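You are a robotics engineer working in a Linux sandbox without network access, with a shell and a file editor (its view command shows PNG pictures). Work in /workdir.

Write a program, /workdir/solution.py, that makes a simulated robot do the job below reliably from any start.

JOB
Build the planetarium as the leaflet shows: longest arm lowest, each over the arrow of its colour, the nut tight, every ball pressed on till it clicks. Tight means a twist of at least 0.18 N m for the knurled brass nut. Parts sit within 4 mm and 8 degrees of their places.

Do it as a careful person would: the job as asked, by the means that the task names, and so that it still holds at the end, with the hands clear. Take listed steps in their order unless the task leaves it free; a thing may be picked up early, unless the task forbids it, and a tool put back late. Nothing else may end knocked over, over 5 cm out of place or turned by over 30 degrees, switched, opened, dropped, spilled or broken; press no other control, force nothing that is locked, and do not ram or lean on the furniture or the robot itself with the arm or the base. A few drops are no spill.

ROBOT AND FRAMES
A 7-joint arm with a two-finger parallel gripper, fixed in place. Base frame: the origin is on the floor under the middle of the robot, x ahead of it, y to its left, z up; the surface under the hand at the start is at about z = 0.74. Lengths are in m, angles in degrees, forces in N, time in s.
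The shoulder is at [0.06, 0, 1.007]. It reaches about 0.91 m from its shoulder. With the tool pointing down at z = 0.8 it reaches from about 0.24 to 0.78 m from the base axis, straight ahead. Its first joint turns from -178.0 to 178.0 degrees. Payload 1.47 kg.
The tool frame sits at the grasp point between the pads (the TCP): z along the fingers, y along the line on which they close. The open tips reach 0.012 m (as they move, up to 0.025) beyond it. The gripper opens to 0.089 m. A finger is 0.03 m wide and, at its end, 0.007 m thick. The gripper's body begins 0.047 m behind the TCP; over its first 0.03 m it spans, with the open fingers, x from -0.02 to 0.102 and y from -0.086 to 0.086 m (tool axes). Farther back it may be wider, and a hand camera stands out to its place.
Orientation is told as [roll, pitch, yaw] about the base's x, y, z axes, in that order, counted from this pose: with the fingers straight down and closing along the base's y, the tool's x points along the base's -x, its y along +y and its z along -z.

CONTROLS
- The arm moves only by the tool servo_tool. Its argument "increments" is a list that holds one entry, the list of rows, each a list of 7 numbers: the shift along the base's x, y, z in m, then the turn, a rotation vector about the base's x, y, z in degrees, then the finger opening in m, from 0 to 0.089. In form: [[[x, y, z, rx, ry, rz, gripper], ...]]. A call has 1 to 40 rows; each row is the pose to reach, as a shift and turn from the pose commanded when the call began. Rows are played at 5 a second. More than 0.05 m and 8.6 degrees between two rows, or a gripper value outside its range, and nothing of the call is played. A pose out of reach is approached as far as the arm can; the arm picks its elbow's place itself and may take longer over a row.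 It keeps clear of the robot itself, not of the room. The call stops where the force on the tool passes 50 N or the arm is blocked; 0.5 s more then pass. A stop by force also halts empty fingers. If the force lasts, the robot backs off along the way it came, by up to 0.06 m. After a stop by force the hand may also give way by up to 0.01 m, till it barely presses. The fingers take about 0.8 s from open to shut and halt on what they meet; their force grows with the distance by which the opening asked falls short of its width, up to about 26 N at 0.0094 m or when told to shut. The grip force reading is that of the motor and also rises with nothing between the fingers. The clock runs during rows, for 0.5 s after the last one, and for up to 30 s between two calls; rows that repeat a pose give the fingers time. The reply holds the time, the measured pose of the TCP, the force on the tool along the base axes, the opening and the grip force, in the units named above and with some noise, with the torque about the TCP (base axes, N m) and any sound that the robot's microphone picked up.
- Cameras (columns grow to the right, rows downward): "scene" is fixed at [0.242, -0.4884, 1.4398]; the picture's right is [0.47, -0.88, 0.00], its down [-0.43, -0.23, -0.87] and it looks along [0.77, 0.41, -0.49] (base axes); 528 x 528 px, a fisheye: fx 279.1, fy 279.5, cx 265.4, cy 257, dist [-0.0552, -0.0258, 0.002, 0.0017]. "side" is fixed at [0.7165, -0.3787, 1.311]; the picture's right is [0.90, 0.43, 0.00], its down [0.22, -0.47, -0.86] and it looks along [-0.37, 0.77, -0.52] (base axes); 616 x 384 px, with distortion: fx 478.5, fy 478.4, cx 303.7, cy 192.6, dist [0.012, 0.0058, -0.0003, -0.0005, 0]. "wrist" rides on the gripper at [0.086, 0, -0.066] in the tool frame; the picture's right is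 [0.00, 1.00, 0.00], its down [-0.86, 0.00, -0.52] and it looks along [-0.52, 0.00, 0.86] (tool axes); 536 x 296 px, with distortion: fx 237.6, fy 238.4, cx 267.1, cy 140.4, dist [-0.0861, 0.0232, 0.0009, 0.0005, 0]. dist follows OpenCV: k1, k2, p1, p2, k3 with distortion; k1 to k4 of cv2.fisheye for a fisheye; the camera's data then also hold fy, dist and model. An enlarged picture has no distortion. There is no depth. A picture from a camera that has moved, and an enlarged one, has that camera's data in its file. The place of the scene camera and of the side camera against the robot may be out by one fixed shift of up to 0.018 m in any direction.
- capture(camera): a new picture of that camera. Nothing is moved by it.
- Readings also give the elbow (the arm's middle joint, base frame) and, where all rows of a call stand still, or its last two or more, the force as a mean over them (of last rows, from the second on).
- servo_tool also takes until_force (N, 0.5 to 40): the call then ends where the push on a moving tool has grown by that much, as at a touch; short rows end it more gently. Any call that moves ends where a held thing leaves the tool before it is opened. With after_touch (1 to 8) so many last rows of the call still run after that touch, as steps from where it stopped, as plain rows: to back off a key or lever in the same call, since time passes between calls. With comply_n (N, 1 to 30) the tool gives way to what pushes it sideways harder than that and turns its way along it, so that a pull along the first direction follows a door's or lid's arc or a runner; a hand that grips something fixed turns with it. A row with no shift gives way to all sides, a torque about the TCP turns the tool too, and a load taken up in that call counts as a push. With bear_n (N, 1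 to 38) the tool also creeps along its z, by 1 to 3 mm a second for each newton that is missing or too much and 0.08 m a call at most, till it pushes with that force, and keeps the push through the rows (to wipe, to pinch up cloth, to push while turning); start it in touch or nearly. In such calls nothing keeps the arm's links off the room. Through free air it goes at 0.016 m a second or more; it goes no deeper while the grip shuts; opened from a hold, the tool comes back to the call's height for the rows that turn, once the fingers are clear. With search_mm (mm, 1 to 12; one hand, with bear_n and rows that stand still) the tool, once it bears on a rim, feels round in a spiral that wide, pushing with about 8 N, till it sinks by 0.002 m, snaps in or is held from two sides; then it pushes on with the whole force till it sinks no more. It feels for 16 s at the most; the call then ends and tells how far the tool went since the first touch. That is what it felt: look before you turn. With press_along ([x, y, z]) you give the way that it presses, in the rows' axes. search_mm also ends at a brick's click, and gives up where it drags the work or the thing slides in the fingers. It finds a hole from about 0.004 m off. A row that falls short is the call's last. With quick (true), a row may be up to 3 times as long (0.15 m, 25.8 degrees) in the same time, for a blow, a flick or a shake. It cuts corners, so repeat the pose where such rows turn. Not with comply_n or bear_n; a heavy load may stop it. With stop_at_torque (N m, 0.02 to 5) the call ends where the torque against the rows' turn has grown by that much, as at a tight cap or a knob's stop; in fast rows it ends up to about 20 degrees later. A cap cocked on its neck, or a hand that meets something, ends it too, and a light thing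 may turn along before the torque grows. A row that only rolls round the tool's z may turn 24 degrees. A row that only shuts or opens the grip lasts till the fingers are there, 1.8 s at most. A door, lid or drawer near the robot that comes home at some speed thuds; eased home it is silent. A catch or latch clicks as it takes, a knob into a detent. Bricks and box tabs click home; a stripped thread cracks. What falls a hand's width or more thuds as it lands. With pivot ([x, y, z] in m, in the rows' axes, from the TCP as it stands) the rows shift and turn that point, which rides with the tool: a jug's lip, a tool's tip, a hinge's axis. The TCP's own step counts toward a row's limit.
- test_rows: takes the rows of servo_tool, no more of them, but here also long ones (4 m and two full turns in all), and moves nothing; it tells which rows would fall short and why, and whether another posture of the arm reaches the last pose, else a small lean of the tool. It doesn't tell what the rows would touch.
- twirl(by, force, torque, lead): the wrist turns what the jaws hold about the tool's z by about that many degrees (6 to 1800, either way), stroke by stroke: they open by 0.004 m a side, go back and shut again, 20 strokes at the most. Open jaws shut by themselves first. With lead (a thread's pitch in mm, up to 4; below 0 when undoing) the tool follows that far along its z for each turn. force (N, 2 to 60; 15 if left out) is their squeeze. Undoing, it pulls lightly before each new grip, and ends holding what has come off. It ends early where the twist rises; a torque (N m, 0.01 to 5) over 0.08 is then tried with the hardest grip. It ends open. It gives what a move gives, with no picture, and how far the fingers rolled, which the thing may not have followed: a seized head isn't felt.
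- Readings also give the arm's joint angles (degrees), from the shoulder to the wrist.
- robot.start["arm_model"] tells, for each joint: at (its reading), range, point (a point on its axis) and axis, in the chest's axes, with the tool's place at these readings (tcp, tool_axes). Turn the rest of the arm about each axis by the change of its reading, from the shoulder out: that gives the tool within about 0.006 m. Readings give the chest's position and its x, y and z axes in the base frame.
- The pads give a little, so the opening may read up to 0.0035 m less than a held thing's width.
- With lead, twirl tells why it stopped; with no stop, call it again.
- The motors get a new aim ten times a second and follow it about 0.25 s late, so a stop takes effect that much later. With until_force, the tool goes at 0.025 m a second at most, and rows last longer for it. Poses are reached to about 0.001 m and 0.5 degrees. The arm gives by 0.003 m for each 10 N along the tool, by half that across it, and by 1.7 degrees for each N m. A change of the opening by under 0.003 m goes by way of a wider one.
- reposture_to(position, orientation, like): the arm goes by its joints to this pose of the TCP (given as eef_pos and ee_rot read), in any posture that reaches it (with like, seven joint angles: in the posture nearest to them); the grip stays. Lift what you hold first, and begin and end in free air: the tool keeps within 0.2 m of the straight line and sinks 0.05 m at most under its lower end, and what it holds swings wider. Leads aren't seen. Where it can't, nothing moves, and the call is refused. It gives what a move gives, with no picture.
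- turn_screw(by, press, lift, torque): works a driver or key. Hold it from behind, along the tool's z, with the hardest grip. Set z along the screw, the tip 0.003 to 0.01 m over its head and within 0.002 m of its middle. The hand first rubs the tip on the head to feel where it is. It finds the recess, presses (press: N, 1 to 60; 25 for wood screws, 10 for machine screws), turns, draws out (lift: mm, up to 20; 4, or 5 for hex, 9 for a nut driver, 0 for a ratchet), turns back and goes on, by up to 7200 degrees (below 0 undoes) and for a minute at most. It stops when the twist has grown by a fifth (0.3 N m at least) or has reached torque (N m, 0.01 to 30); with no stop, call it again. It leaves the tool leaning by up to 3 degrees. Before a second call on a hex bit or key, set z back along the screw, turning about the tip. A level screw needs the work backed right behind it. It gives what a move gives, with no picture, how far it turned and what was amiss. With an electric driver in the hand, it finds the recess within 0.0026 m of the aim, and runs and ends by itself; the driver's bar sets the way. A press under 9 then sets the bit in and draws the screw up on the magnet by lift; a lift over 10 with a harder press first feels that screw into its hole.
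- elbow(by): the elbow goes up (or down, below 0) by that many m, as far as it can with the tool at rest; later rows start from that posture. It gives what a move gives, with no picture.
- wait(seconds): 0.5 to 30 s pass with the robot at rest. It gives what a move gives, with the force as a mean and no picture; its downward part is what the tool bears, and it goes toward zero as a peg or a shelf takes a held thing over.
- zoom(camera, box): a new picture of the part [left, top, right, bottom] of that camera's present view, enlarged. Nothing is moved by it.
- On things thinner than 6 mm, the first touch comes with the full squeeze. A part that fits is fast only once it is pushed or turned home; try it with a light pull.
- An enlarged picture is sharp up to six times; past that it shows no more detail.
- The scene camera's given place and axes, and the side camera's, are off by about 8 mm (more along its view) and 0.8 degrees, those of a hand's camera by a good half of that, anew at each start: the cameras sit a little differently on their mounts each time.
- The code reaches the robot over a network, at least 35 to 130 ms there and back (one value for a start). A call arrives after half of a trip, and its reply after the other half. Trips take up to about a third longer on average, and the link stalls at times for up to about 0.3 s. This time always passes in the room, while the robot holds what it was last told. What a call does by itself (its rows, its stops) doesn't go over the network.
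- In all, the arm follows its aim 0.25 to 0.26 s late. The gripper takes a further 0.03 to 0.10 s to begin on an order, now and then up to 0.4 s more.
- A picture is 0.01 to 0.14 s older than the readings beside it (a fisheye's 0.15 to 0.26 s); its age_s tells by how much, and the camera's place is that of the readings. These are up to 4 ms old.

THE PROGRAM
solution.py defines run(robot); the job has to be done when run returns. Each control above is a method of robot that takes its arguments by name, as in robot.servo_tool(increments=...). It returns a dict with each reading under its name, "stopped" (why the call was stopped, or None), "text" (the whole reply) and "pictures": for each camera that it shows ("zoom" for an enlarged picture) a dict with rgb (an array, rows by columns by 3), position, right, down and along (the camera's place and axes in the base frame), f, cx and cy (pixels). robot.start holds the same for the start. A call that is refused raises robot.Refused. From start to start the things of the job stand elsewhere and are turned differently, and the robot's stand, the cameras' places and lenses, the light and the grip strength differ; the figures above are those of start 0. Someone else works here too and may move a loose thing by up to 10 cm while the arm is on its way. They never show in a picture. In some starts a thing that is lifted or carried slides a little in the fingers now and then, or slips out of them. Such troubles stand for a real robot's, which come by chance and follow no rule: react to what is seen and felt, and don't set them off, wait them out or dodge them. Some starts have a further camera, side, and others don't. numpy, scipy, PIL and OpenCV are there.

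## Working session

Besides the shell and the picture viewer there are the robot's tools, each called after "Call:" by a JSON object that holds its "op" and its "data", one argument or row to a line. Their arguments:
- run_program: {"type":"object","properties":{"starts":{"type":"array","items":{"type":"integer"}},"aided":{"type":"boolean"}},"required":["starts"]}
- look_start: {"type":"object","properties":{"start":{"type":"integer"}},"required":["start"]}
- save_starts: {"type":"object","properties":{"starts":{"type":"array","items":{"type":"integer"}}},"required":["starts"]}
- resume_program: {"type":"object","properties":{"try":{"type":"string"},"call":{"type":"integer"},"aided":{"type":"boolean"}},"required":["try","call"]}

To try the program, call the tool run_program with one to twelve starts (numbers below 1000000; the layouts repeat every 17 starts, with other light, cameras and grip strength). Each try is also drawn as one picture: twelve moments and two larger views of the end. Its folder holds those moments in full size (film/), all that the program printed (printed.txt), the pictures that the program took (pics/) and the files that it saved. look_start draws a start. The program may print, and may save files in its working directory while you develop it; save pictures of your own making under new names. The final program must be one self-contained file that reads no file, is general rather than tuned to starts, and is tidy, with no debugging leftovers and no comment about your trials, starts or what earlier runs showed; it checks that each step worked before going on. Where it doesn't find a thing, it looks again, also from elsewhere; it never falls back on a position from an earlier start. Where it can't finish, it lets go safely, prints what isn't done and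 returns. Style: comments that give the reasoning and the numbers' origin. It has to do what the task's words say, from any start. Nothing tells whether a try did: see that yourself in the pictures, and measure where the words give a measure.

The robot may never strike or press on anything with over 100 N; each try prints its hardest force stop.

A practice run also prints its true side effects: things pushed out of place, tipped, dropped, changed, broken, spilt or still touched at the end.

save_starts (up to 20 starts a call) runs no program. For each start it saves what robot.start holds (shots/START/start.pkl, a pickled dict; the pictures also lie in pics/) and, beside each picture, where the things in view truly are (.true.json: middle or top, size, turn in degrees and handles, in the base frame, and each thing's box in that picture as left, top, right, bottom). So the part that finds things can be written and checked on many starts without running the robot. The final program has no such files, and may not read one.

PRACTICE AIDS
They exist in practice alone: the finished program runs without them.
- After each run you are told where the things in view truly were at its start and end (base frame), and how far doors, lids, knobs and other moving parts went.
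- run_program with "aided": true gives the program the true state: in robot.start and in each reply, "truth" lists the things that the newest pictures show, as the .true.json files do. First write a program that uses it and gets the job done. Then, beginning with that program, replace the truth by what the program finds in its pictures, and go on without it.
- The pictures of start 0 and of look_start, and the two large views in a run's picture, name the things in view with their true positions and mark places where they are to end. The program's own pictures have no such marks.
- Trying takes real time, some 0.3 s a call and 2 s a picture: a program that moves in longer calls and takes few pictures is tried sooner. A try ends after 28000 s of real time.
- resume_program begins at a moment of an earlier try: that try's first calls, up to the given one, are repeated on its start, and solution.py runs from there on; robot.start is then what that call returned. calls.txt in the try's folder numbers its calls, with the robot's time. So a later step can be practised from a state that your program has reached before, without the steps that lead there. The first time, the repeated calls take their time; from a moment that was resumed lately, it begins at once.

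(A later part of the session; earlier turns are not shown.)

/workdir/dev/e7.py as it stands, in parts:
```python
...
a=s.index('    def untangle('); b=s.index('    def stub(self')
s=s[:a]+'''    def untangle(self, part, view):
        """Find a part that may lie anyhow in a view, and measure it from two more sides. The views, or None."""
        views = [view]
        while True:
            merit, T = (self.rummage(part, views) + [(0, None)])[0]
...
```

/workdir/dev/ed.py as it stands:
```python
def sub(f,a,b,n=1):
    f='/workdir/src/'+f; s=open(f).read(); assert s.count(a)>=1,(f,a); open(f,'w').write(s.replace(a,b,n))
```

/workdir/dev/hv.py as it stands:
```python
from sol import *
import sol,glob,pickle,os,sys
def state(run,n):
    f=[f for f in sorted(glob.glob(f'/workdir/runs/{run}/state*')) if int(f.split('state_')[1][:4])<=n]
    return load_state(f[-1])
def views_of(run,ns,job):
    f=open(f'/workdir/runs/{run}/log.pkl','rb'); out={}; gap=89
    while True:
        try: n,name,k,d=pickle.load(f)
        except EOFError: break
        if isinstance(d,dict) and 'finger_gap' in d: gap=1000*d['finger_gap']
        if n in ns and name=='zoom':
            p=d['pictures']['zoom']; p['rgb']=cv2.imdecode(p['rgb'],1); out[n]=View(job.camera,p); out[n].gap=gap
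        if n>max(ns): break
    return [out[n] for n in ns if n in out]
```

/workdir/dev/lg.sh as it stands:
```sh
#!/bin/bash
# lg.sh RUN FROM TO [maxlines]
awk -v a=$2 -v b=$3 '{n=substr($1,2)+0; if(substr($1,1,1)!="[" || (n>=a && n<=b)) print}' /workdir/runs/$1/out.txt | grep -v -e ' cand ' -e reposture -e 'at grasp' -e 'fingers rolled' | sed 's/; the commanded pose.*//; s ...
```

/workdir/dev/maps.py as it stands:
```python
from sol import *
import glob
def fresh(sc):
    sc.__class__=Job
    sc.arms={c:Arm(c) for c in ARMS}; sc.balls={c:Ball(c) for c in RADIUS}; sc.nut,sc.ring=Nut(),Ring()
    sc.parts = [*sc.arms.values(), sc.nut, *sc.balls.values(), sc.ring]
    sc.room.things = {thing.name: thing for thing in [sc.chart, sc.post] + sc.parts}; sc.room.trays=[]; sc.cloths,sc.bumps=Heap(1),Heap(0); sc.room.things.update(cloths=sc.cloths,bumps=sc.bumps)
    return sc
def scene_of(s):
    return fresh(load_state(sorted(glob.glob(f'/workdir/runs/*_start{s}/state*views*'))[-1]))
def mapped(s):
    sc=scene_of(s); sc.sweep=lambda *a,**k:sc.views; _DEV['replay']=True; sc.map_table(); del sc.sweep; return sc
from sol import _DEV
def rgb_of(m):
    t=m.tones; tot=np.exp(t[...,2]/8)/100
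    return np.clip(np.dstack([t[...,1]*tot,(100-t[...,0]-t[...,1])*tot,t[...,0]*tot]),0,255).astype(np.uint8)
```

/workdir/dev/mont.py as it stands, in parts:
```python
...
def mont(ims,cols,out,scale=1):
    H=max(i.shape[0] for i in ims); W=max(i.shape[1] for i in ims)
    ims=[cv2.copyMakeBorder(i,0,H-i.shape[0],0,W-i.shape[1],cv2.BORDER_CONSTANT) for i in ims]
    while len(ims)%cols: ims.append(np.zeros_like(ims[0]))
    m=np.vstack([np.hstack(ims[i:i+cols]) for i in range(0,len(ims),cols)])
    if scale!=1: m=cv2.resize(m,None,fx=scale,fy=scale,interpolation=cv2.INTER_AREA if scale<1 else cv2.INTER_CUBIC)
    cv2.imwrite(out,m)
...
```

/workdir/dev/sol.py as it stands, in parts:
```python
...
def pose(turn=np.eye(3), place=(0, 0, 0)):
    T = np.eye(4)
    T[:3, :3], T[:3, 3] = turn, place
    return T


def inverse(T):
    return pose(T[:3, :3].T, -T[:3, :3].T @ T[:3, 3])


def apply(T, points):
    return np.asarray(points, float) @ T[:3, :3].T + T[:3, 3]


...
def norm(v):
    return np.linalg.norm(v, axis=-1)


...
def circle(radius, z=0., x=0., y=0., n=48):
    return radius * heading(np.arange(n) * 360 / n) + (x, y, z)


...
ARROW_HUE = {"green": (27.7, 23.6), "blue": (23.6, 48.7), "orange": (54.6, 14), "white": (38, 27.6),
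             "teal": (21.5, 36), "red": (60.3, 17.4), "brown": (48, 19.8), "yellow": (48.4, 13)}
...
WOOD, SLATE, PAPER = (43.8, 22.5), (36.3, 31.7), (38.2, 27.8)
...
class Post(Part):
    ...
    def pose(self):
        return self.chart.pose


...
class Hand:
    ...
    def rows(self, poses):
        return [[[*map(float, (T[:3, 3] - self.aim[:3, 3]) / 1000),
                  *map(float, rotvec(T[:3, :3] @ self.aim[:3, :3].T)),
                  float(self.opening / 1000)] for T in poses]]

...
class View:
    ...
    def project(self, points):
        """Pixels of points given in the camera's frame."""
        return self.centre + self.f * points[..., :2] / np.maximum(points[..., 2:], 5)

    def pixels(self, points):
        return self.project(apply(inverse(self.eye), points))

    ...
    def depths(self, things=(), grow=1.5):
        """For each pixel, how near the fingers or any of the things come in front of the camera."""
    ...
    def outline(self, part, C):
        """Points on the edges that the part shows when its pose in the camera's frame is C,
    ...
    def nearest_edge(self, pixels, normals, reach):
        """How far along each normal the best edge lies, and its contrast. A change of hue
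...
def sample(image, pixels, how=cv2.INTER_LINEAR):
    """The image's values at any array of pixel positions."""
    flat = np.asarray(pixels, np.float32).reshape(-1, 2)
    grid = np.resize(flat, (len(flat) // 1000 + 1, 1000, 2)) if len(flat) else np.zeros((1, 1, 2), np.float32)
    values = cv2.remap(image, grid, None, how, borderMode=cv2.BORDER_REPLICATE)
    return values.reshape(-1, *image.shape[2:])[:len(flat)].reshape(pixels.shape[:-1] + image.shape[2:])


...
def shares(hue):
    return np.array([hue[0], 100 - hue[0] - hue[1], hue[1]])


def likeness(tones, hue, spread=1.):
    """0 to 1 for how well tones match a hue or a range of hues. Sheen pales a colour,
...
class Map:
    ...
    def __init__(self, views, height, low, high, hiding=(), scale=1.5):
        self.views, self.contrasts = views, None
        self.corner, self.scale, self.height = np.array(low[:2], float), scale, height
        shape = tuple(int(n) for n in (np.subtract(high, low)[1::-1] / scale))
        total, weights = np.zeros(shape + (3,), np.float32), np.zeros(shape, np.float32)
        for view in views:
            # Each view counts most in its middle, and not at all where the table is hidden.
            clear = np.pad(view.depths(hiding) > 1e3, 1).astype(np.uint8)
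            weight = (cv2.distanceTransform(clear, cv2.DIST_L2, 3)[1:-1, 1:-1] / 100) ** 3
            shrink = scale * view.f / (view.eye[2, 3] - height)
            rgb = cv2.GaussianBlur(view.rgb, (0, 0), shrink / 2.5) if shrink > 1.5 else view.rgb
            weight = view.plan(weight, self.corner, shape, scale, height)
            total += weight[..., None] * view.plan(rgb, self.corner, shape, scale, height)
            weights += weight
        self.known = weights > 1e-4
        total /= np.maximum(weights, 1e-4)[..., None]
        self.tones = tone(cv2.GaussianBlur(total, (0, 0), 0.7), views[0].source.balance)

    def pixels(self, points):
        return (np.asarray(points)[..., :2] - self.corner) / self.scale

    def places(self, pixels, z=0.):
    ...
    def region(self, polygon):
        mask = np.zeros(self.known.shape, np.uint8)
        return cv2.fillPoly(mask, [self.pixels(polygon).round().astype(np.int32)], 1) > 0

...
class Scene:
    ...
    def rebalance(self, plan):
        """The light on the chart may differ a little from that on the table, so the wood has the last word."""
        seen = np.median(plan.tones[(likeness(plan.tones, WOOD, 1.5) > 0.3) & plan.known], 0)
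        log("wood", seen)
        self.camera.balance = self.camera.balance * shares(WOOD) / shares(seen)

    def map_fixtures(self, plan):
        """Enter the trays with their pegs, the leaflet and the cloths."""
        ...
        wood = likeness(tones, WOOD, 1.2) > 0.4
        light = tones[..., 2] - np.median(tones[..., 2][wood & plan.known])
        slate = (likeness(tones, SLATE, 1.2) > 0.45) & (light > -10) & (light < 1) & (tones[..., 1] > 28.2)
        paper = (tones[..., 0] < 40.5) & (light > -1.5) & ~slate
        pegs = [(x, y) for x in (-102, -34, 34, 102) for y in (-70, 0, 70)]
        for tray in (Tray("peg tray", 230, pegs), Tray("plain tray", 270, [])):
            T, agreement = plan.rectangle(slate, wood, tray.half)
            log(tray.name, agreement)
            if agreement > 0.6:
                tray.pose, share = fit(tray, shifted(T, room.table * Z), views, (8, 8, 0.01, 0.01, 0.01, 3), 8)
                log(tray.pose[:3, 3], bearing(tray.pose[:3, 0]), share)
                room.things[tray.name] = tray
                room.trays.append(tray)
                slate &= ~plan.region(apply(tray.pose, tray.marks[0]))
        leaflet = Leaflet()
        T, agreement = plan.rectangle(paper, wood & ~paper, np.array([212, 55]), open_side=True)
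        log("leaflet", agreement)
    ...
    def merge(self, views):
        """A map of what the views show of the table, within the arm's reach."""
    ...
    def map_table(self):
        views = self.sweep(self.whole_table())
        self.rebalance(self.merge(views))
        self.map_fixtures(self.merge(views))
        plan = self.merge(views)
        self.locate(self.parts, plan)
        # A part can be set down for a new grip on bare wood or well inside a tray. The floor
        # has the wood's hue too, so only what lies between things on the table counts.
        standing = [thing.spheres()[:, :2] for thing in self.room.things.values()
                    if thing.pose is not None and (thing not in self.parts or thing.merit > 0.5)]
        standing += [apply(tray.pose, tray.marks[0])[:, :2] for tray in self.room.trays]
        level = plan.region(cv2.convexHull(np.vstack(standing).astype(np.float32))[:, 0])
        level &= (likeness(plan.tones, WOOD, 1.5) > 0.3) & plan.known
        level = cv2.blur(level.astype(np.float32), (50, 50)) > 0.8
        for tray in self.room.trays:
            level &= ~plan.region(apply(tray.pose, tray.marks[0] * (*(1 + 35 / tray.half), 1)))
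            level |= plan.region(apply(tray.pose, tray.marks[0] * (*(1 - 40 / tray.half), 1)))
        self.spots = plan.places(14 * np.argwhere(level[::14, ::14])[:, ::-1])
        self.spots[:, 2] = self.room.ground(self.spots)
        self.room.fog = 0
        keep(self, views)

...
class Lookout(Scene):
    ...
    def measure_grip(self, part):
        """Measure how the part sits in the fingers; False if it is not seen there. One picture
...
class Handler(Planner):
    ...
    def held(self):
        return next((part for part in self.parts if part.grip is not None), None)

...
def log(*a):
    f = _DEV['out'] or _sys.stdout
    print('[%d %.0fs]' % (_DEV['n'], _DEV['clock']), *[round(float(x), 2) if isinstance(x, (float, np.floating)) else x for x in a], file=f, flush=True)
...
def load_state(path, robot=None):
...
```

```bash
cd /workdir/dev; cat > m.py <<'EOF'
from maps import *
import sol,re,os
sol.log=lambda *a:None
seen_s=set(); rows=[]
for r in sorted(glob.glob('../runs/0*_start*'))[::-1]:
    s=int(r.split('start')[1])
    if s in seen_s or not glob.glob(r+'/state*views*') or not glob.glob(r+'/state*survey*'): continue
    w=re.search(r'wood \[(.*)\]',open(r+'/out.txt').read())
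    if not w: continue
    seen_s.add(s)
    sc=load_state(glob.glob(r+'/state*views*')[0]); seen=np.array(w.group(1).split(),float)
    sc.camera.balance=sc.camera.balance/(shares(WOOD)/shares(seen))
    m=sc.merge(sc.views)
    tr=[np.median(m.tones[m.region(apply(t.pose,t.marks[0]*.8))],0)[:2] for t in sc.room.trays]
    arms=np.array([np.median(sample(m.tones,m.pixels(apply(a.pose,circle(10,12,n=16)))),0)[:2]-a.hue if a.pose is not None and a.merit>.55 else (np.nan,)*2 for a in sc.arms.values()])
    rows.append(np.hstack([seen[:2]-WOOD,np.mean(tr,0)-SLATE,np.nanmedian(arms,0),arms[6]]))
    print(s,np.round(rows[-1],1),flush=True)
A=np.array(rows); print(np.nanmean(A,0),np.nanstd(A,0))
for k,n in((0,'wood'),(2,'tray')): print(n,'arms',np.nanstd(A[:,4:6]-A[:,k:k+2],0),'white',np.nanstd(A[:,6:8]-A[:,k:k+2],0))
EOF
python3 m.py; grep -n "WOOD\|SLATE\|PAPER" ../src/*.py | cut -c1-170
```

```text
111 [-0.   0.3  0.   0.  -1.5  2.  -0.5  1. ]
110 [-0.5  0.6 -0.2  0.2  0.1  0.5 -0.5  1. ]
109 [-0.9  0.7  0.2 -0.4 -0.4  0.6 -0.5  0.7]
108 [-2.1  1.9  0.6 -0.5  1.1 -0.3  nan  nan]
107 [-0.2  0.5 -0.5  0.9 -0.4  1.1 -1.   1.8]
106 [-0.5  0.7 -0.5  0.7  0.5  0.4 -0.7  1.4]
105 [-0.4  0.3  0.5 -0.6 -2.5  3.5 -0.3  0.6]
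104 [-1.4  1.  -0.5  0.3 -0.6  0.9 -1.3  1.3]
103 [-0.7  0.6  0.3 -0.5  0.8 -0.1 -0.4  0.8]
102 [-1.1  1.2  1.3 -1.1  0.4  0.1  nan  nan]
101 [-0.6  0.5  0.4 -0.6 -0.1  0.6 -0.3  0.6]
100 [-0.   0.1  0.6 -0.6  0.4  0.4 -0.4  0.8]
81 [-0.4  0.5 -0.   0.1 -0.3  0.5 -0.4  0.8]
60 [-0.5  0.3 -0.2 -0.1 -2.5  2.2 -0.6  0.8]
49 [-0.2  0.3  0.1  0.   0.1  0.7 -1.   1.5]
45 [-0.6  0.5  0.3 -0.3 -0.4  0.9 -0.7  1.1]
44 [-0.3  0.6 -0.1  0.3 -0.9  1.5 -0.4  1. ]
36 [-0.5  0.7 -0.5  0.7 -1.   1.2 -0.9  1.2]
64 [-0.3  0.4 -0.1  0.2 -0.2  0.6 -0.6  1.1]
43 [-1.2  0.8 -1.4  1.3 -3.3  3.3 -2.3  2.4]
33 [-0.2  0.3  0.3 -0.3 -0.4  0.9 -0.5  1.1]
32 [-0.7  0.4 -0.2 -0.  -0.3  0.5 -1.1  1.3]
31 [-0.2  0.4  0.4 -0.3 -0.1  0.9 -0.1  0.5]
28 [-0.2  0.4  0.2 -0.2 -0.4  0.7 -0.3  0.6]
[-0.58  0.59  0.05 -0.04 -0.49  0.98 -0.66  1.08] [0.48 0.37 0.52 0.55 1.03 0.92 0.46 0.44]
wood arms [1.18 1.09] white [0.35 0.4 ]
tray arms [0.88 0.89] white [0.25 0.27]
../src/15_parts.py:26:WOOD, SLATE, PAPER = (43.8, 22.5), (36.3, 31.7), (38.2, 27.8)
../src/45_map.py:19:    span, away = ends[-1] - ends[0], ends.mean(0) - np.float32(PAPER) + 1e-3
../src/50_survey.py:132:        seen = np.median(plan.tones[(likeness(plan.tones, WOOD, 1.5) > 0.3) & plan.known], 0)
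../src/50_survey.py:134:        self.camera.balance = self.camera.balance * shares(WOOD) / shares(seen)
../src/50_survey.py:139:        wood = likeness(tones, WOOD, 1.2) > 0.4
../src/50_survey.py:141:        slate = (likeness(tones, SLATE, 1.2) > 0.45) & (light > -10) & (light < 1) & (tones[..., 1] > 28.2)
../src/50_survey.py:162:        coloured = (norm(tones[..., :2] - WOOD) > 9.5) & (norm(tones[..., :2] - SLATE) > 7)
../src/50_survey.py:195:        level &= (likeness(plan.tones, WOOD, 1.5) > 0.3) & plan.known
../src/50_survey.py:230:        ground = likeness(plan.tones, WOOD, 1.3) > 0.35
```

```bash
cd /workdir/dev; python3 - <<'EOF'
from sol import *
g=shares(WOOD)/shares((43.2,23.1)); print(g)
for c,h in ARROW_HUE.items():
    s=shares(h)*g; s=100*s/s.sum(); print('"%s": (%.1f, %.1f),'%(c,s[0],s[2]),end=' ')
EOF
cat t3.py; sed -n 15,26p ../src/15_parts.py
```

```text
[1.01 1.   0.97]
"green": (28.1, 23.0), "blue": (24.2, 47.9), "orange": (55.1, 13.6), "white": (38.6, 26.9), "teal": (21.9, 35.3), "red": (60.9, 16.9), "brown": (48.6, 19.3), "yellow": (48.9, 12.6), from maps import *
import sol,sys
L=sol.log; sol.log=lambda *a:None
ims=[]
for s in map(int,sys.argv[1:]):
    sc=mapped(s)
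    m=sc.merge(scene_of(s).views)
    img=rgb_of(m).copy()
    for p in sc.spots: cv2.circle(img,tuple(int(v) for v in m.pixels(p)),2,(255,255,255),-1)
    for x,y,z,r in sc.room.spheres(): cv2.circle(img,tuple(int(v) for v in m.pixels((x,y))),int(r/1.5),(0,0,255) if z>760 else (255,0,0),1)
    ims.append(cv2.resize(img,None,fx=.6,fy=.6,interpolation=cv2.INTER_AREA))
h=max(i.shape[0] for i in ims)
cv2.imwrite('../v/a.png',np.hstack([np.pad(i,((0,h-i.shape[0]),(0,0),(0,0))) for i in ims]))
# A hue is the red and the blue share of a colour, in per cent; shadows hardly change it.
# These were measured with the white balance that gives the arrows the hues listed here.
ARROW_HUE = {"green": (27.7, 23.6), "blue": (23.6, 48.7), "orange": (54.6, 14), "white": (38, 27.6),
             "teal": (21.5, 36), "red": (60.3, 17.4), "brown": (48, 19.8), "yellow": (48.4, 13)}
ARM_HUE = {"blue": (25, 47), "teal": (24.5, 35), "yellow": (49, 12.7), "orange": (54, 15),
           "red": (65, 14), "green": (26, 22.4), "white": (38.3, 27.3), "brown": (50, 17.5)}
# The balls are patterned, so each has a range of hues.
BALL_HUE = {"sun": ((56, 10), (61, 5)), "orange": ((45, 21), (57.5, 11)), "yellow": ((50.3, 12), (52, 10)),
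            "teal": ((25.5, 34), (20, 37)), "blue": ((26.5, 43), (24.4, 46.5)), "green": ((23, 36), (27, 21)),
            "white": ((39.3, 26.5), (41, 24.5)), "red": ((61, 16.5), (67.5, 12.2)),
            "brown": ((48.8, 19.2), (52, 16)), "moon": ((37.8, 28.7), (36.5, 30.2))}
WOOD, SLATE, PAPER = (43.8, 22.5), (36.3, 31.7), (38.2, 27.8)
```

```bash
cd /workdir/dev; cat > e1.py <<'EOF'
from ed import sub
sub('15_parts.py','''{"green": (27.7, 23.6), "blue": (23.6, 48.7), "orange": (54.6, 14), "white": (38, 27.6),
             "teal": (21.5, 36), "red": (60.3, 17.4), "brown": (48, 19.8), "yellow": (48.4, 13)}''','''{"green": (28.1, 23), "blue": (24.2, 47.9), "orange": (55.1, 13.6), "white": (38.6, 26.9),
             "teal": (21.9, 35.3), "red": (60.9, 16.9), "brown": (48.6, 19.3), "yellow": (48.9, 12.6)}''')
sub('15_parts.py','(43.8, 22.5), (36.3, 31.7), (38.2, 27.8)','(43.8, 22.5), (36.9, 31.1), (38.2, 27.8)')
sub('45_map.py','''views[0].source.balance)

    def pixels''','''views[0].source.balance)
        # The wood's hue shifts with its sheen, so it is taken from the map itself.
        self.wood = np.median(np.vstack([self.tones[(likeness(self.tones, WOOD, 1.5) > 0.3) & self.known, :2], WOOD]), 0)

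    def pixels''')
sub('50_survey.py','''so the wood has the last word."""
        seen = np.median(plan.tones[(likeness(plan.tones, WOOD, 1.5) > 0.3) & plan.known], 0)
        log("wood", seen)
        self.camera.balance = self.camera.balance * shares(WOOD) / shares(seen)
''','''so the trays have the last word."""
        for tray in self.room.trays:
            seen = np.median(plan.tones[plan.region(apply(tray.pose, 0.8 * tray.marks[0])) & plan.known], 0)
            log("slate", seen, "wood", plan.wood)
            self.camera.balance = self.camera.balance * (shares(SLATE) / shares(seen)) ** (1 / len(self.room.trays))
''')
sub('50_survey.py','wood = likeness(tones, WOOD, 1.2) > 0.4','wood = likeness(tones, plan.wood, 1.2) > 0.4')
sub('50_survey.py','(tones[..., 1] > 28.2)','(tones[..., 1] > 27.8)')
sub('50_survey.py','(norm(tones[..., :2] - WOOD) > 9.5)','(norm(tones[..., :2] - plan.wood) > 9.5)')
sub('50_survey.py','likeness(plan.tones, WOOD, 1.5) > 0.3) & plan.known\n','likeness(plan.tones, plan.wood, 1.5) > 0.3) & plan.known\n')
sub('50_survey.py','likeness(plan.tones, WOOD, 1.3)','likeness(plan.tones, plan.wood, 1.3)')
sub('50_survey.py','''        self.rebalance(self.merge(views))
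        self.map_fixtures(self.merge(views))
        plan = self.merge(views)
''','''        plan = self.merge(views)
        self.map_fixtures(plan)
        self.rebalance(plan)
        plan = self.merge(views)
''')
sub('50_survey.py','if agreement > 0.6:','if agreement > 0.55:')
EOF
python3 e1.py; cd ..; python3 build.py offline; cd dev
python3 - <<'EOF'
s=open('maps.py').read()
s=s.replace('''    return fresh(load_state(sorted(glob.glob(f'/workdir/runs/*_start{s}/state*views*'))[-1]))''','''    import re,os
    f=sorted(glob.glob(f'/workdir/runs/*_start{s}/state*views*'))[-1]; sc=fresh(load_state(f)); out=open(os.path.dirname(f)+'/out.txt').read()
    w=re.search(r'\\] wood \\[(.*)\\]',out)
    if w: sc.camera.balance=sc.camera.balance/(shares(WOOD)/shares(np.array(w.group(1).split(),float)))*shares(WOOD)/shares((43.2,23.1))
    return sc''')
open('maps.py','w').write(s)
EOF
cat > t_s.py <<'EOF'
# survey regression: compare with the places at which the parts were really gripped
from maps import *
import sol,re,sys,os
for s in map(int,sys.argv[1:]):
    L=[]; sol.log=lambda *a:L.append(a)
    sc=mapped(s); out=open(os.path.dirname(sorted(glob.glob(f'/workdir/runs/*_start{s}/state*views*'))[-1])+'/out.txt').read()
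    bad=[]
    for p in sc.parts:
        m=re.search(r'found %s \[(.*?)\] \S+ (\S+)'%p.name,out); old=None if not m else (np.array(m.group(1).split(),float),float(m.group(2)))
        if p.pose is None: bad.append(p.name+' MISSING')
        elif old is None or norm(old[0]-p.pose[:3,3])>6: bad.append('%s moved %.2f (was %s)'%(p.name,p.merit,old and old[1]))
        elif p.merit<.5: bad.append('%s %.2f (%.2f)'%(p.name,p.merit,old[1]))
    print(s,[round(a[1],2) for a in L if a[0] in('peg tray','plain tray','leaflet')],'mean merit %.2f'%np.mean([p.merit for p in sc.parts if p.pose is not None]),len(sc.spots),len(sc.cloths.beads),bad,flush=True)
EOF
(python3 t_s.py 108 102 104 100 101 103 43 60 81 32 > /tmp/u1.txt 2>&1 &); python3 t_s.py 105 106 107 109 110 111 49 45 44 36 > /tmp/u2.txt 2>&1; sleep 10; cat /tmp/u1.txt /tmp/u2.txt
```

```text
Traceback (most recent call last):
  File "/workdir/dev/t_s.py", line 13, in <module>
    print(s,[round(a[1],2) for a in L if a[0] in('peg tray','plain tray','leaflet')],'mean merit %.2f'%np.mean([p.merit for p in sc.parts if p.pose is not None]),len(sc.spots),len(sc.cloths.beads),bad,flush=True)
                                         ^^^^^^^^^^^^^^^^^^^^^^^^^^^^^^^^^^^^^^^^^^
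ValueError: The truth value of an array with more than one element is ambiguous. Use a.any() or a.all()
Traceback (most recent call last):
  File "/workdir/dev/t_s.py", line 13, in <module>
    print(s,[round(a[1],2) for a in L if a[0] in('peg tray','plain tray','leaflet')],'mean merit %.2f'%np.mean([p.merit for p in sc.parts if p.pose is not None]),len(sc.spots),len(sc.cloths.beads),bad,flush=True)
                                         ^^^^^^^^^^^^^^^^^^^^^^^^^^^^^^^^^^^^^^^^^^
ValueError: The truth value of an array with more than one element is ambiguous. Use a.any() or a.all()
```

```bash
cd /workdir; dev/lg.sh 023_start100 240 275 40 200; echo; dev/lg.sh 023_start111 86 112 30 200; echo;  dev/lg.sh 023_start102 262 310 40 200
```

```text
[243 410s] lower [-1.24 -1.46 0.44] [-0.01 0.09 -0.32]
[247 414s] shut 27.8 [0.05 -0.15 -0.12]
[251 426s] grip yellow arm 0.17 [-13.63 -0.19 27.29] [-0.02 -0.23 -0.26] [-0.03 0.04 -0.04] 27.4
[251 426s] TROUBLE yellow arm it is not seen in the hand
[255 430s] grip yellow arm 0.2 [-13.65 -0.17 27.3] [-0.03 -0.2 -0.24] [-0.01 0.04 -0.06] 27.4
[255 430s] TROUBLE yellow arm it is not seen in the hand
[259 433s] grip yellow arm 0.18 [-13.66 -0.19 27.32] [-0.03 -0.22 -0.22] [-0.02 0.03 -0.04] 27.4
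[259 433s] TROUBLE yellow arm it is not seen in the hand
[261 435s] grip yellow arm 0.18 [-13.7 -0.16 27.36] [-0.04 -0.2 -0.17] [-0.01 0.05 -0.05] 27.4
[261 435s] parking [380.96 271.02 746.11] 2.58 0.47 9.51 0.0
[261 435s] parking [380.96 271.02 746.11] 2.58 0.95 10.05 0.0
[261 435s] parking [380.96 313.02 746.11] 2.93 0.7 9.91 0.0
[261 435s] parking [380.96 313.02 746.11] 2.93 1.03 10.55 0.0
[261 435s] parking [653.96 166.02 740.11] 3.32 0.0 9.3 0.0
[261 435s] parking [653.96 166.02 740.11] 3.32 0.0 9.3 0.0
[261 435s] parking [380.96 166.02 740.11] 3.37 0.0 9.35 0.0
[261 435s] parking [380.96 166.02 740.11] 3.37 1.2 11.54 0.0
[264 474s] stopped in row 6: the held thing left the tool
[264 474s] TROUBLE yellow arm the hand did not get there
[268 479s] review ['yellow arm']
[268 479s] guess yellow arm [759.46 163.14 739.05] 6.03 score 0.33 share 0.57
[268 479s] guess yellow arm [793.98 161.96 740.06] 8.33 score 0.25 share 0.6
[268 479s] guess yellow arm [653.18 169.41 747.43] 70.74 score 0.25 share 0.67
[268 479s] guess yellow arm [778.83 164.76 761.06] 154.96 score 0.24 share 0.52
[268 479s] untangle yellow arm 1 0.53
[271 488s] guess yellow arm [759.06 160.14 738.79] 6.5 score 0.26 share 0.5
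[271 488s] guess yellow arm [652.8 160.52 752.29] 87.18 score 0.24 share 0.87
[271 488s] guess yellow arm [653.23 161.22 753.41] 86.32 score 0.24 share 0.8
[271 488s] guess yellow arm [653.95 172.7 754.33] 90.08 score 0.24 share 0.56
[271 488s] guess yellow arm [653.92 172.73 753.69] 88.84 score 0.23 share 0.48
[271 488s] untangle yellow arm 2 0.61
[274 496s] guess yellow arm [759.61 164. 742.45] 5.06 score 0.25 share 0.45
[274 496s] guess yellow arm [772.48 160.41 738.83] 4.9 score 0.23 share 0.46
[274 496s] guess yellow arm [653.5 170.54 751.8] 77.16 score 0.21 share 0.56
[274 496s] guess yellow arm [653.65 172.32 752.64] 84.98 score 0.21 share 0.53
[274 496s] guess yellow arm [652.96 161.33 753.28] 87.74 score 0.21 share 0.9
[274 496s] guess yellow arm [652.97 161.33 753.29] 87.46 score 0.21 share 0.89
[274 496s] untangle yellow arm 3 0.54
[274 496s] plan yellow arm False inf 4.72 12 26.0 42 [0. 6. 14.92] lean 0.0

[87 121s] confirm blue arm 0.95 [403.1 192.29 746.43] [-0.31 -0.62 -0.32] [-0.01 0. -0.05]
[87 121s] confirm blue arm 0.96 [403.22 192.44 746.25] [0.12 0.15 -0.19] [0.02 -0.1 -0.02]
[89 124s] lower [-0.17 -0.25 -0.22] [0.16 -0.26 0.]
[90 126s] shut 10.0 [0.05 0.16 0.16]
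[94 133s] grip blue arm 0.45 [46.66 -0.06 23.93] [-0.13 -0.02 -1.64] [-0.01 0.25 0.06] 10.0
[94 133s] TROUBLE blue arm it is not seen in the hand
[98 137s] grip blue arm 0.44 [46.67 -0.01 23.99] [-0.13 0.03 -1.58] [0.01 0.22 0.09] 10.0
[98 137s] TROUBLE blue arm it is not seen in the hand
[102 141s] grip blue arm 0.42 [46.67 -0.01 23.96] [-0.13 0.03 -1.61] [0.01 0.23 0.09] 10.0
[102 141s] TROUBLE blue arm it is not seen in the hand
[104 143s] grip blue arm 0.44 [46.67 -0.01 24.] [-0.13 0.03 -1.58] [0.01 0.24 0.09] 10.0
[104 143s] parking [436.94 336.95 746.55] 1.99 0.0 9.27 0.0
[104 143s] parking [436.94 336.95 746.55] 1.99 0.0 9.55 0.0
[104 143s] parking [457.94 378.95 746.55] 2.15 0.0 9.87 0.0
[104 143s] parking [457.94 378.95 746.55] 2.15 0.0 9.65 0.0
[104 143s] parking [436.94 252.95 746.55] 2.38 0.0 9.64 0.0
[104 143s] parking [436.94 252.95 746.55] 2.38 0.4 10.35 0.0
[104 143s] parking [457.94 210.95 746.55] 2.99 0.0 10.3 0.0
[104 143s] parking [457.94 210.95 746.55] 2.99 0.0 10.25 0.0
[108 183s] stopped in row 4: the held thing left the tool
[109 184s] stopped in row 3: force
[109 184s] lower [0.37 0.34 8.62] [0. 0.4 1.4]

[262 420s] confirm white arm 0.98 [-3. 568.63 745.94] [-0.24 -0.26 0.02] [-0.02 0.01 -0.09]
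[262 420s] confirm white arm 0.92 [-2.81 568.78 746.12] [0.18 0.16 0.17] [-0.01 -0.03 -0.09]
[264 424s] lower [0.03 -0.97 -0.39] [-0.02 0.11 -0.09]
[268 429s] shut 27.8 [-0.57 -0.25 1.68]
[272 439s] grip white arm 0.42 [0.5 0.2 30.27] [0. 0.2 0.38] [0.01 -0.03 0.25] 27.6
[272 439s] TROUBLE white arm it is not seen in the hand
[276 443s] grip white arm 0.42 [0.5 0.15 30.28] [-0.01 0.14 0.4] [0.02 -0.03 0.25] 27.6
[276 443s] TROUBLE white arm it is not seen in the hand
[280 447s] grip white arm 0.45 [0.5 0.19 30.27] [-0. 0.19 0.38] [-0.03 -0.03 0.37] 27.6
[281 447s] chart 0.98 [371.38 442.06 740.04] [0.18 0.12 -0.] [-0. 0. 0.]
[282 449s] over seat [-0.08 0.02 35.49] 0.23
[283 451s] stopped in row 6: force
[283 451s] lower [0.32 0.42 22.59] [-0.1 -1.3 0.5]
[284 453s] rubbed [0.17 0.04 -0.3] [-0.9 -3.3 3.1]
[285 456s] rubbed [0.04 0.06 -0.1] [1.6 -2.2 3.1]
[286 458s] rubbed [-0.16 0.01 0.1] [2.5 -0.7 2.]
[287 461s] rubbed [-0.1 -0.15 -0.3] [-0.5 -0.7 4.2]
[289 463s] stopped in row 3: force
[289 463s] lower [-0.1 0.4 21.59] [1.6 0.8 0.4]
[290 465s] rubbed [0.11 0.04 -0.2] [-0.2 -2. 3.6]
[291 467s] rubbed [0.05 0.21 0.] [1.7 -1.3 2.7]
[292 470s] rubbed [-0.09 0.26 0.3] [1.9 1.2 1.3]
[293 472s] rubbed [0.01 0.03 -0.2] [-0.1 -0.2 5.9]
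[295 474s] stopped in row 2: force
[295 474s] lower [-0.2 0.2 21.49] [1.6 0.1 1.7]
[296 476s] TROUBLE white arm it stuck on the post
[298 477s] grip white arm 0.35 [0.49 0.31 28.39] [-0.01 0.12 -1.88] [0.02 -0.14 0.79] 27.6
[298 477s] parking [120.42 506.41 746.11] 1.25 0.0 3.99 0.0
[302 492s] stopped in row 8: force
[302 492s] lower [0.61 0.9 1.12] [0.2 -0.1 0.4]
[307 499s] review ['white planet']
[308 499s] confirm white arm 0.74 [121.38 507.29 744.33] [0.44 0.04 0.09] [-0.02 0.01 8.95]
[308 499s] plan white arm True 2.67 0.83 28 42.0 42 [0.02 0. 27.83] lean 0.0
```

```bash
cd /workdir/dev; sed -i "s/if a\[0\] in(/if isinstance(a[0],str) and a[0] in(/" t_s.py; (python3 t_s.py 108 102 104 100 101 103 43 60 81 32 105 106 107 109 110 111 49 45 44 36 > /tmp/u1.txt 2>&1 &) ; cat t_m.py; cat ../src/40_camera.py
```

```text
from hv import *
from mont import mont
import re
ims=[]
for run in ('022_start36','022_start49','022_start44','022_start45'):
  for f in sorted(glob.glob(f'/workdir/runs/{run}/state_*held*')):
    if 'arm' in f or 'ring' in f or 'nut' in f: continue
    n0=int(f.split('state_')[1][:4])
    l=[l for l in open(f'/workdir/runs/{run}/out.txt') if re.match(r'\[\d+ \d+s\] grip',l) and int(l.split()[0][1:])>n0]
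    if not l: continue
    l=l[0]; n=int(l.split()[0][1:])
    j=load_state(f)
    part=[p for p in j.parts if p.grip is not None][0]
    for b in j.balls.values(): b.__dict__.update(Ball(b.colour).__dict__)
    v=views_of(run,[n],j)[0]
    j.picture=lambda p,v=v:v
    out=[]; sol.log=lambda *a:out.append(a)
    j.measure_grip(part)
    print(run[9:],n,part.name,'ev %.1f'%out[0][2],'share %.2f'%out[1][2],out[1][4],out[1][5],' was',l.split(part.name)[1][:5],re.findall(r'\[[^\]]*\]',l)[2])
    if part.radius<10:
        im=(255*(v.rgb[...,::-1]/255.)**.6).astype(np.uint8).copy()
        C=inverse(j.camera.mount)@part.grip
        p,nn=v.outline(part,C)
        for u in v.project(apply(C,p)): cv2.circle(im,tuple(int(x) for x in u.round()),1,(0,0,255),-1)
        ims.append(im[:,130:400])
mont(ims,5,'/workdir/v/a.png',1.)

# ------------------------------------------------------------------ the hand camera

class View:
    """An undistorted picture, with the hand's state when it was taken."""

    def __init__(self, camera, picture):
        self.source = camera
        self.rgb = np.ascontiguousarray(picture["rgb"])
        self.height, self.width = self.rgb.shape[:2]
        self.f, self.centre = picture["f"], np.array([picture["cx"], picture["cy"]])
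        axes = rot(rotvec(np.array([picture[k] for k in ("right", "down", "along")]).T))
        self.told = pose(axes, 1000 * np.array(picture["position"])) @ inverse(MOUNT)
        self.gap = camera.hand.gap

    @property
    def tool(self):
        bias = self.source.bias
        return pose(rot(-bias[3:]) @ self.told[:3, :3], self.told[:3, 3] - bias[:3])

    @property
    def eye(self):
        return self.tool @ self.source.mount

    def project(self, points):
        """Pixels of points given in the camera's frame."""
        return self.centre + self.f * points[..., :2] / np.maximum(points[..., 2:], 5)

    def pixels(self, points):
        return self.project(apply(inverse(self.eye), points))

    def inside(self, pixels, margin=0):
        return ((pixels >= margin) & (pixels <= (self.width - 1 - margin, self.height - 1 - margin))).all(-1)

    def on_plane(self, pixels, height):
        eye = self.eye
        rays = np.concatenate([(pixels - self.centre) / self.f, np.ones_like(pixels[..., :1])], -1) @ eye[:3, :3].T
        return eye[:3, 3] + rays * ((height - eye[2, 3]) / np.minimum(rays[..., 2], -0.05))[..., None]

    def depths(self, things=(), grow=1.5):
        """For each pixel, how near the fingers or any of the things come in front of the camera."""
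        seen = inverse(self.eye)
        bodies = [apply(inverse(self.source.mount), corners(*box)) for box in hand_boxes(self.gap)[:6]]
        for thing in things:
            C = seen @ thing.pose if thing.grip is None else inverse(self.source.mount) @ thing.grip
            bodies += [apply(C, solid) for solid in thing.cover(inverse(C)[:3, 3])]
        depth = np.full((self.height, self.width), 1e4, np.float32)
        for body in sorted(bodies, key=lambda b: -b[:, 2].min()):
            near, pixels = body[:, 2].min(), self.project(body)
            if body[:, 2].max() > 10 and (pixels.max(0) > 0).all() and (pixels.min(0) < (self.width, self.height)).all():
                hull = cv2.convexHull(pixels.round().astype(np.int32))
                cv2.fillConvexPoly(depth, hull, float(near))
                width = 2 * grow * self.f / max(body[:, 2].mean(), 60)
                cv2.polylines(depth, [hull], True, float(near), max(1, int(width)))
        return depth

    def outline(self, part, C):
        """Points on the edges that the part shows when its pose in the camera's frame is C,
        and the outward normal of each in the picture."""
        union = np.zeros((self.height, self.width), np.uint8)
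        loops = []
        for solid in part.solids(inverse(C)[:3, 3]):
            if apply(C, solid)[:, 2].min() < 10:
                continue
            pixels = self.project(apply(C, solid))
            hull = cv2.convexHull(pixels.astype(np.float32), returnPoints=False)[:, 0]
            cv2.fillConvexPoly(union, (16 * pixels[hull]).round().astype(np.int32), 1, shift=4)
            loops.append((solid[hull], True))
        points, normals = [np.empty((0, 3))], [np.empty((0, 2))]
        for loop, silhouette in loops + [(mark, False) for mark in part.marks]:
            pixels = self.project(apply(C, loop))
            sides = np.roll(pixels, -1, 0) - pixels
            along = np.concatenate([[0], np.cumsum(norm(sides))])
            at = np.arange(1, min(along[-1], 2e4), 3.)
            side = np.searchsorted(along, at) - 1
            share = ((at - along[side]) / norm(sides[side]))[:, None]
            p = loop[side] * (1 - share) + np.roll(loop, -1, 0)[side] * share
            n = unit(sides[side])[:, ::-1] * (1, -1)
            uv = self.project(apply(C, p))
            n *= np.sign(((uv - pixels.mean(0)) * n).sum(1))[:, None]
            keep = self.inside(uv, 5)
            if silhouette:
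                keep &= sample(union, uv + 2.5 * n, cv2.INTER_NEAREST) == 0
            elif len(loop) < 8:         # corners blur
                keep &= np.minimum(at - along[side], along[side + 1] - at) > 3
            points.append(p[keep])
            normals.append(n[keep])
        return np.vstack(points), np.vstack(normals)

    def nearest_edge(self, pixels, normals, reach):
        """How far along each normal the best edge lies, and its contrast. A change of hue
        counts more than one of brightness, which shadows make too."""
        steps = np.arange(-reach - 2, reach + 2.1, 0.5)
        grid = pixels[:, None] + steps[:, None] * normals[:, None]
        across = normals[:, None, ::-1] * (1, -1)
        image = self.rgb.astype(np.float32)
        profile = sum(sample(image, grid + k * across) for k in (-1, 0, 1)) / 3
        change, level = profile[:, 5:] - profile[:, :-5], (profile[:, 5:] + profile[:, :-5]) / 2
        shade = (change * unit(level + 8)).sum(-1)
        contrast = np.sqrt(6 * (change ** 2).sum(-1) - 5 * shade ** 2 + 1e-9) / np.sqrt(norm(level) + 30)
        middles = (steps[5:] + steps[:-5]) / 2
        best = (contrast * (1 - 0.3 * (middles / reach) ** 2))[:, 1:-1].argmax(1) + 1
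        a, b, c = (contrast[np.arange(len(best)), best + k] for k in (-1, 0, 1))
        offset = middles[best] + 0.25 * np.clip((a - c) / np.minimum(a - 2 * b + c, -1e-6), -2, 2)
        return offset, b * ((b >= a * 0.97) & (b >= c * 0.97))

    def gradients(self, blur):
        """The squares xx, xy and yy of the picture's relative change per pixel, hue counting most."""
        image = cv2.GaussianBlur(np.log(self.rgb + np.float32(8)), (0, 0), blur)
        gy, gx = np.gradient(2.5 * image - 1.5 * image.mean(-1, keepdims=True), axis=(0, 1))
        return np.stack([(gx * gx).mean(-1), (gx * gy).mean(-1), (gy * gy).mean(-1)], -1)

    def plan(self, image, corner, shape, scale, height):
        """The picture, or an image of its size, redrawn as a map of a level plane
        (columns along x, rows along y, scale mm a pixel)."""
        seen = inverse(self.eye)
        K = np.array([[self.f, 0, self.centre[0]], [0, self.f, self.centre[1]], [0, 0, 1]])
        H = K @ np.column_stack([scale * seen[:3, :2], apply(seen, (*corner[:2], height))])
        return cv2.warpPerspective(image, H, shape[::-1], flags=cv2.INTER_LINEAR | cv2.WARP_INVERSE_MAP)


def sample(image, pixels, how=cv2.INTER_LINEAR):
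    """The image's values at any array of pixel positions."""
    flat = np.asarray(pixels, np.float32).reshape(-1, 2)
    grid = np.resize(flat, (len(flat) // 1000 + 1, 1000, 2)) if len(flat) else np.zeros((1, 1, 2), np.float32)
    values = cv2.remap(image, grid, None, how, borderMode=cv2.BORDER_REPLICATE)
    return values.reshape(-1, *image.shape[2:])[:len(flat)].reshape(pixels.shape[:-1] + image.shape[2:])


def edge_strength(gradients, pixels, normals, faint):
    """0 to 1 for how clearly an edge with that normal runs through each pixel."""
    (nx, ny), (xx, xy, yy) = np.moveaxis(normals, -1, 0), np.moveaxis(sample(gradients, pixels), -1, 0)
    across = xx * nx * nx + 2 * xy * nx * ny + yy * ny * ny
    return across / (across + 5 * (xx + yy - across) + faint ** 2)


def snap(part, T, view, reach):
    """The pose, shifted on the level by up to reach mm (an arm's end swings by half that),
    at which the part's outline lies best on the edges in a view."""
    points, normals = view.outline(part, inverse(view.eye) @ T)
    if len(points) < 8:
        return T
    thin = len(points) // 120 + 1
    gradients = view.gradients(max(0.8, 0.7 * view.f / norm(T[:3, 3] - view.eye[:3, 3])))
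    shifts = np.pad(grid(reach, 1.).reshape(-1, 2), ((0, 0), (0, 1)))
    best = (-1, T)
    for turn in np.degrees(np.linspace(-1, 1, 7) * reach / 2 / part.length) if isinstance(part, Arm) else [0]:
        turned = pose(rot(turn * Z) @ T[:3, :3], T[:3, 3])
        pixels = view.pixels(apply(turned, points[::thin]) + shifts[:, None])
        score = edge_strength(gradients, pixels, normals[::thin], 0.03).mean(1) - 0.05 * norm(shifts) / reach
        if score.max() > best[0]:
            best = score.max(), shifted(turned, shifts[score.argmax()])
    return best[1]


def match_edges(part, views, placed, sigma, slack, others=()):
    """Fit a part's edges to pictures. placed(x, view) gives the part's pose in the camera's
    frame for the unknowns x, which are expected within sigma; slack is how many mm the
    edges may be out at first. Returns x and the share of the edges that was found."""
    sigma = np.asarray(sigma, float)
    x = np.zeros(len(sigma))
    depths = [view.depths(others) for view in views]
    share = 0.
    for narrowing in (1, 0.7, 0.45, 0.3, 0.15, 0, 0):
        slopes, misses, weights, scales = [], [], [], []
        for view, depth in zip(views, depths):
            C = placed(x, view)
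            points, normals = view.outline(part, C)
            seen = apply(C, points)
            clear = sample(depth, view.project(seen), cv2.INTER_NEAREST) > seen[:, 2] + 3
            if clear.sum() < 8:
                continue
            points, normals, pixels = points[clear], normals[clear], view.project(seen[clear])
            zoom = view.f / seen[clear, 2].mean()
            reach = max(2.5, part.roughness * zoom, narrowing * slack * zoom)
            offset, contrast = view.nearest_edge(pixels, normals, round(2 * reach) / 2)
            slopes.append(np.column_stack([((view.project(apply(placed(x + 0.01 * e, view), points)) - pixels)
                                            * normals).sum(1) / 0.01 for e in np.eye(len(x))]))
            misses.append(offset)
            weights.append(np.clip(contrast / 1.5 - 0.3, 0, 1))
            scales.append(np.full(len(offset), reach / 4))
        if not slopes:
            return x, 0.
        J, miss, weight, scale = map(np.concatenate, (slopes, misses, weights, scales))
        step = np.zeros(len(x))
        for k in (3, 2, 1.4, 1, 1):
            # Neighbouring points err together: about ten count as one independent reading.
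            w = 0.1 * weight / (scale ** 2 + ((miss - J @ step) / k) ** 2)
            step = np.linalg.solve(J.T @ (w[:, None] * J) + np.diag(sigma ** -2), J.T @ (w * miss) - x / sigma ** 2)
        x = x + step
        share = np.mean((weight > 0.3) & (np.abs(miss - J @ step) < 2 * scale))
    return x, share


def nudged(T, x, axes=np.eye(3)):
    """The pose shifted by x[:3] and turned about its origin by x[3:], both in the given axes."""
    return pose(rot(axes @ x[3:6]) @ T[:3, :3], T[:3, 3] + axes @ x[:3])


def fit(part, T, views, sigma, slack, others=(), axes=np.eye(3)):
    """Refine the pose of a part that stands still while the views are taken."""
    seen = {view: inverse(view.eye) for view in views}
    x, share = match_edges(part, views, lambda x, view: seen[view] @ nudged(T, x, axes), sigma, slack, others)
    return nudged(T, x, axes), share


def fit_in_hand(part, grip, view, sigma, slack, axes):
    """Refine the pose of the held part in the tool frame."""
    seen = inverse(view.source.mount)
    x, share = match_edges(part, [view], lambda x, view: seen @ nudged(grip, x, axes), sigma, slack)
    return nudged(grip, x, axes), share


def directions(spacing, about=Z, within=180):
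    """Evenly spread directions, about spacing degrees apart, in a cone."""
    share = (1 - np.cos(np.radians(within))) / 2
    k = np.arange(int(41253 * share / spacing ** 2)) + 0.5
    z = 1 - 2 * share * k / len(k)
    return (heading(137.508 * k) * np.sqrt(1 - z ** 2)[:, None] + z[:, None] * Z) @ swing(Z, about).T


def stub_evidence(ball, view, centre, ways, others=()):
    """For each way in which a ball's stub might point (in the camera's frame, like the centre):
    the mm of its outline that show as edges in the view, less those that should and don't."""
    zoom = view.f / centre[2]
    gradients = view.gradients(max(0.8, 0.3 * zoom))
    depths, eye = view.depths(others), unit(-centre)
    evidence = []
    for way in np.array_split(ways[:, None], len(ways) // 1500 + 1):
        aside = unit(np.cross(way, eye + 1e-6))
        nearer, facing = np.cross(aside, way), way @ eye
        pieces = []     # points from the centre, their stretch of outline, whether the stub itself shows them
        for radius, out, side in ball.rims:
            n = int(3 * radius + 8)
            cos, sin = heading(np.arange(n) * 360 / n).T[:2, :, None]
            # Of a face that is turned away, the near half of the rim shows, and nothing of the hole.
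            shown = (side * facing > 0.3 * (radius < 3)) | ((sin.T > 0) & (radius > 3))
            pieces.append((out * way + radius * (cos * aside + sin * nearer),
                           (cos * nearer - sin * aside) * 2 * np.pi * radius / n, shown))
        for side in (5, -5):
            points = (ball.depth - np.arange(0.5, 4)[:, None]) * way + side * aside
            pieces.append((points, way + 0 * points, np.ones(points.shape[:2], bool)))
        points, stretch, shown = (np.concatenate(part, 1) for part in zip(*pieces))
        # The ball hides what is behind it, and its own limb proves nothing.
        sight = unit(centre + points)
        off_limb = norm(np.cross(centre, sight)) - ball.radius
        shown &= (off_limb > 0.7) | ((off_limb < -0.7) & ((points * sight).sum(-1) < 0))
        pixels = view.project(centre + points)
        shown &= view.inside(pixels, 2) & (sample(depths, pixels, cv2.INTER_NEAREST) > centre[2] + points[..., 2])
        tangent = (view.project(centre + points + stretch) - pixels) / zoom
        strength = edge_strength(gradients, pixels, unit(tangent)[..., ::-1] * (1, -1), 0.17 / zoom)
        evidence.append((shown * norm(tangent) * (strength - 0.4)).sum(1))
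    return np.concatenate(evidence)


class Camera:
    def __init__(self, hand):
        self.hand = hand
        self.lens = {k: v for k, v in hand.robot.start["pictures"]["wrist"].items() if k != "rgb"}
        self.size = np.array(hand.robot.start["pictures"]["wrist"]["rgb"].shape[1::-1])
        self.mount, self.balance = MOUNT, np.ones(3)
        self.biases, self.bias = [], np.zeros(6)

    def take(self, box=None):
        box = (0, 0, *self.size) if box is None else box
        reply = self.hand.robot.zoom(camera="wrist", box=[int(b) for b in box])
        view = View(self, reply["pictures"]["zoom"])
        # A picture's stated place is finer and fresher than the last move's reading,
        # but lies off it by a constant, which is averaged out here.
        T = self.hand.pose
        self.biases.append([*(view.told - T)[:3, 3], *rotvec(view.told[:3, :3] @ T[:3, :3].T)])
        self.bias = np.median(self.biases, 0)
        return view

    def raw_pixels(self, points, tool):
        """Where points lie in the camera's own, distorted picture."""
        seen = apply(inverse(tool @ self.mount), points)
        flat = np.clip(seen[..., :2] / np.maximum(seen[..., 2:], 5), -1.5, 1.5)
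        r2, lens = (flat ** 2).sum(-1, keepdims=True), self.lens
        flat *= 1 + lens["dist"][0] * r2 + lens["dist"][1] * r2 ** 2
        return flat * lens["f"] + (lens["cx"], lens["cy"])

    def frame(self, points, margin):
        """An enlarged picture that holds the points, with a margin in mm round them."""
        points = np.atleast_2d(points)
        pixels = self.raw_pixels(points, self.hand.pose)
        distance = norm(points - apply(self.hand.pose, self.mount[:3, 3])).min()
        low, high = pixels.min(0), pixels.max(0)
        # Enlarging more than six times shows nothing more.
        half = self.size / 2 * np.clip(((high - low + 2 * margin * self.lens["f"] / distance) / self.size).max(), 1 / 6, 1)
        middle = np.clip((low + high) / 2, half, self.size - half)
        return self.take(np.concatenate([middle - half, middle + half]).round())

    def viewpoint(self, target, distance, yaw, lean, up=10, right=0):
        """The tool pose that has the target so many degrees off the picture's middle."""
        R = pointing_down(yaw, lean)
        ray = self.mount[:3, :3] @ unit(np.array([np.tan(np.radians(right)), -np.tan(np.radians(up)), 1]))
        return pose(R, target - R @ (self.mount[:3, 3] + distance * ray))
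```

```bash
cd /workdir/dev; cat hv.py mont.py; cat > t_h.py <<'EOF'
from hv import *
from mont import mont
import re,sys
ims=[]
for run,n in [('023_start100',251),('023_start111',94),('023_start102',272),('023_start107',315),('023_start111',288),('023_start101',0)][:5]:
    f=[f for f in sorted(glob.glob(f'/workdir/runs/{run}/state_*held*')) if int(f.split('state_')[1][:4])<=n][-1]
    j=load_state(f); part=j.held()
    v=views_of(run,[n],j)[0]
    j.picture=lambda p,v=v:v
    out=[]; sol.log=lambda *a:out.append(a)
    j.measure_grip(part); print(run,out[-1])
    im=v.rgb[...,::-1].copy(); im=cv2.resize(im,None,fx=1.2,fy=1.2,interpolation=cv2.INTER_CUBIC)
    C=inverse(j.camera.mount)@part.grip
    p,nn=v.outline(part,C); seen=apply(C,p); px=v.project(seen)
    clear=sample(v.depths(),px,cv2.INTER_NEAREST)>seen[:,2]+3
    off,con=v.nearest_edge(px,nn,3)
    for u,c,k in zip(px,clear,con): cv2.circle(im,tuple(int(x) for x in (1.2*u).round()),1,((0,160,0) if k>.9 else (0,0,255)) if c else (255,0,0),-1)
    ims.append(im)
mont(ims,2,'/workdir/v/a.png',1.)
EOF
python3 t_h.py
```

```text
from sol import *
import sol,glob,pickle,os,sys
def state(run,n):
    f=[f for f in sorted(glob.glob(f'/workdir/runs/{run}/state*')) if int(f.split('state_')[1][:4])<=n]
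    return load_state(f[-1])
def views_of(run,ns,job):
    f=open(f'/workdir/runs/{run}/log.pkl','rb'); out={}; gap=89
    while True:
        try: n,name,k,d=pickle.load(f)
        except EOFError: break
        if isinstance(d,dict) and 'finger_gap' in d: gap=1000*d['finger_gap']
        if n in ns and name=='zoom':
            p=d['pictures']['zoom']; p['rgb']=cv2.imdecode(p['rgb'],1); out[n]=View(job.camera,p); out[n].gap=gap
        if n>max(ns): break
    return [out[n] for n in ns if n in out]
import sys,cv2,glob,numpy as np
def mont(ims,cols,out,scale=1):
    H=max(i.shape[0] for i in ims); W=max(i.shape[1] for i in ims)
    ims=[cv2.copyMakeBorder(i,0,H-i.shape[0],0,W-i.shape[1],cv2.BORDER_CONSTANT) for i in ims]
    while len(ims)%cols: ims.append(np.zeros_like(ims[0]))
    m=np.vstack([np.hstack(ims[i:i+cols]) for i in range(0,len(ims),cols)])
    if scale!=1: m=cv2.resize(m,None,fx=scale,fy=scale,interpolation=cv2.INTER_AREA if scale<1 else cv2.INTER_CUBIC)
    cv2.imwrite(out,m)
if __name__=='__main__':
    run=sorted(glob.glob(f'/workdir/runs/{sys.argv[1]}*'))[-1]; cols=int(sys.argv[2]); ims=[]
    fs=sorted(glob.glob(run+'/pics/*.png'),key=lambda f:int(f.split('/')[-1].split('_')[0])); gain=1; scale=1
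    for a in sys.argv[3:]:
        if a[0]=='g': gain=float(a[1:]); continue
        if a[0]=='s': scale=float(a[1:]); continue
        lo,hi=(a.split('-')*2)[:2]
        for f in fs:
            n=int(f.split('/')[-1].split('_')[0])
            if int(lo)<=n<=int(hi):
                im=cv2.imread(f)
                if gain!=1: im=(255*(im/255.)**(1/gain)).astype(np.uint8)
                cv2.putText(im,str(n),(3,14),0,.5,(0,255,255),1); ims.append(im)
    mont(ims,cols,'/workdir/v/a.png',scale)
023_start100 ('grip', 'yellow arm', np.float64(0.1858974358974359), array([-13.65,  -0.22,  27.32]), array([-0.02, -0.26, -0.23]), array([-0.02,  0.02, -0.05]), 27.799999999999997)
023_start111 ('grip', 'blue arm', np.float64(0.4375), array([46.67, -0.05, 23.91]), array([-0.13, -0.01, -1.67]), array([-0.  ,  0.26,  0.06]), 10.0)
023_start102 ('grip', 'white arm', np.float64(0.4230769230769231), array([ 0.5 ,  0.17, 30.29]), array([-0.  ,  0.17,  0.41]), array([ 0.01, -0.05,  0.25]), 27.799999999999997)
023_start107 ('grip', 'white arm', np.float64(0.41237113402061853), array([-14.5 ,  -0.16,  29.91]), array([ 0.07, -0.18,  1.71]), array([-0.65,  0.04,  1.05]), 27.5)
023_start111 ('grip', 'white arm', np.float64(0.41875), array([-0.01,  0.19, 24.37]), array([-0.08,  0.16, -2.51]), array([ 0.07,  0.14, -0.68]), 28.0)
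```

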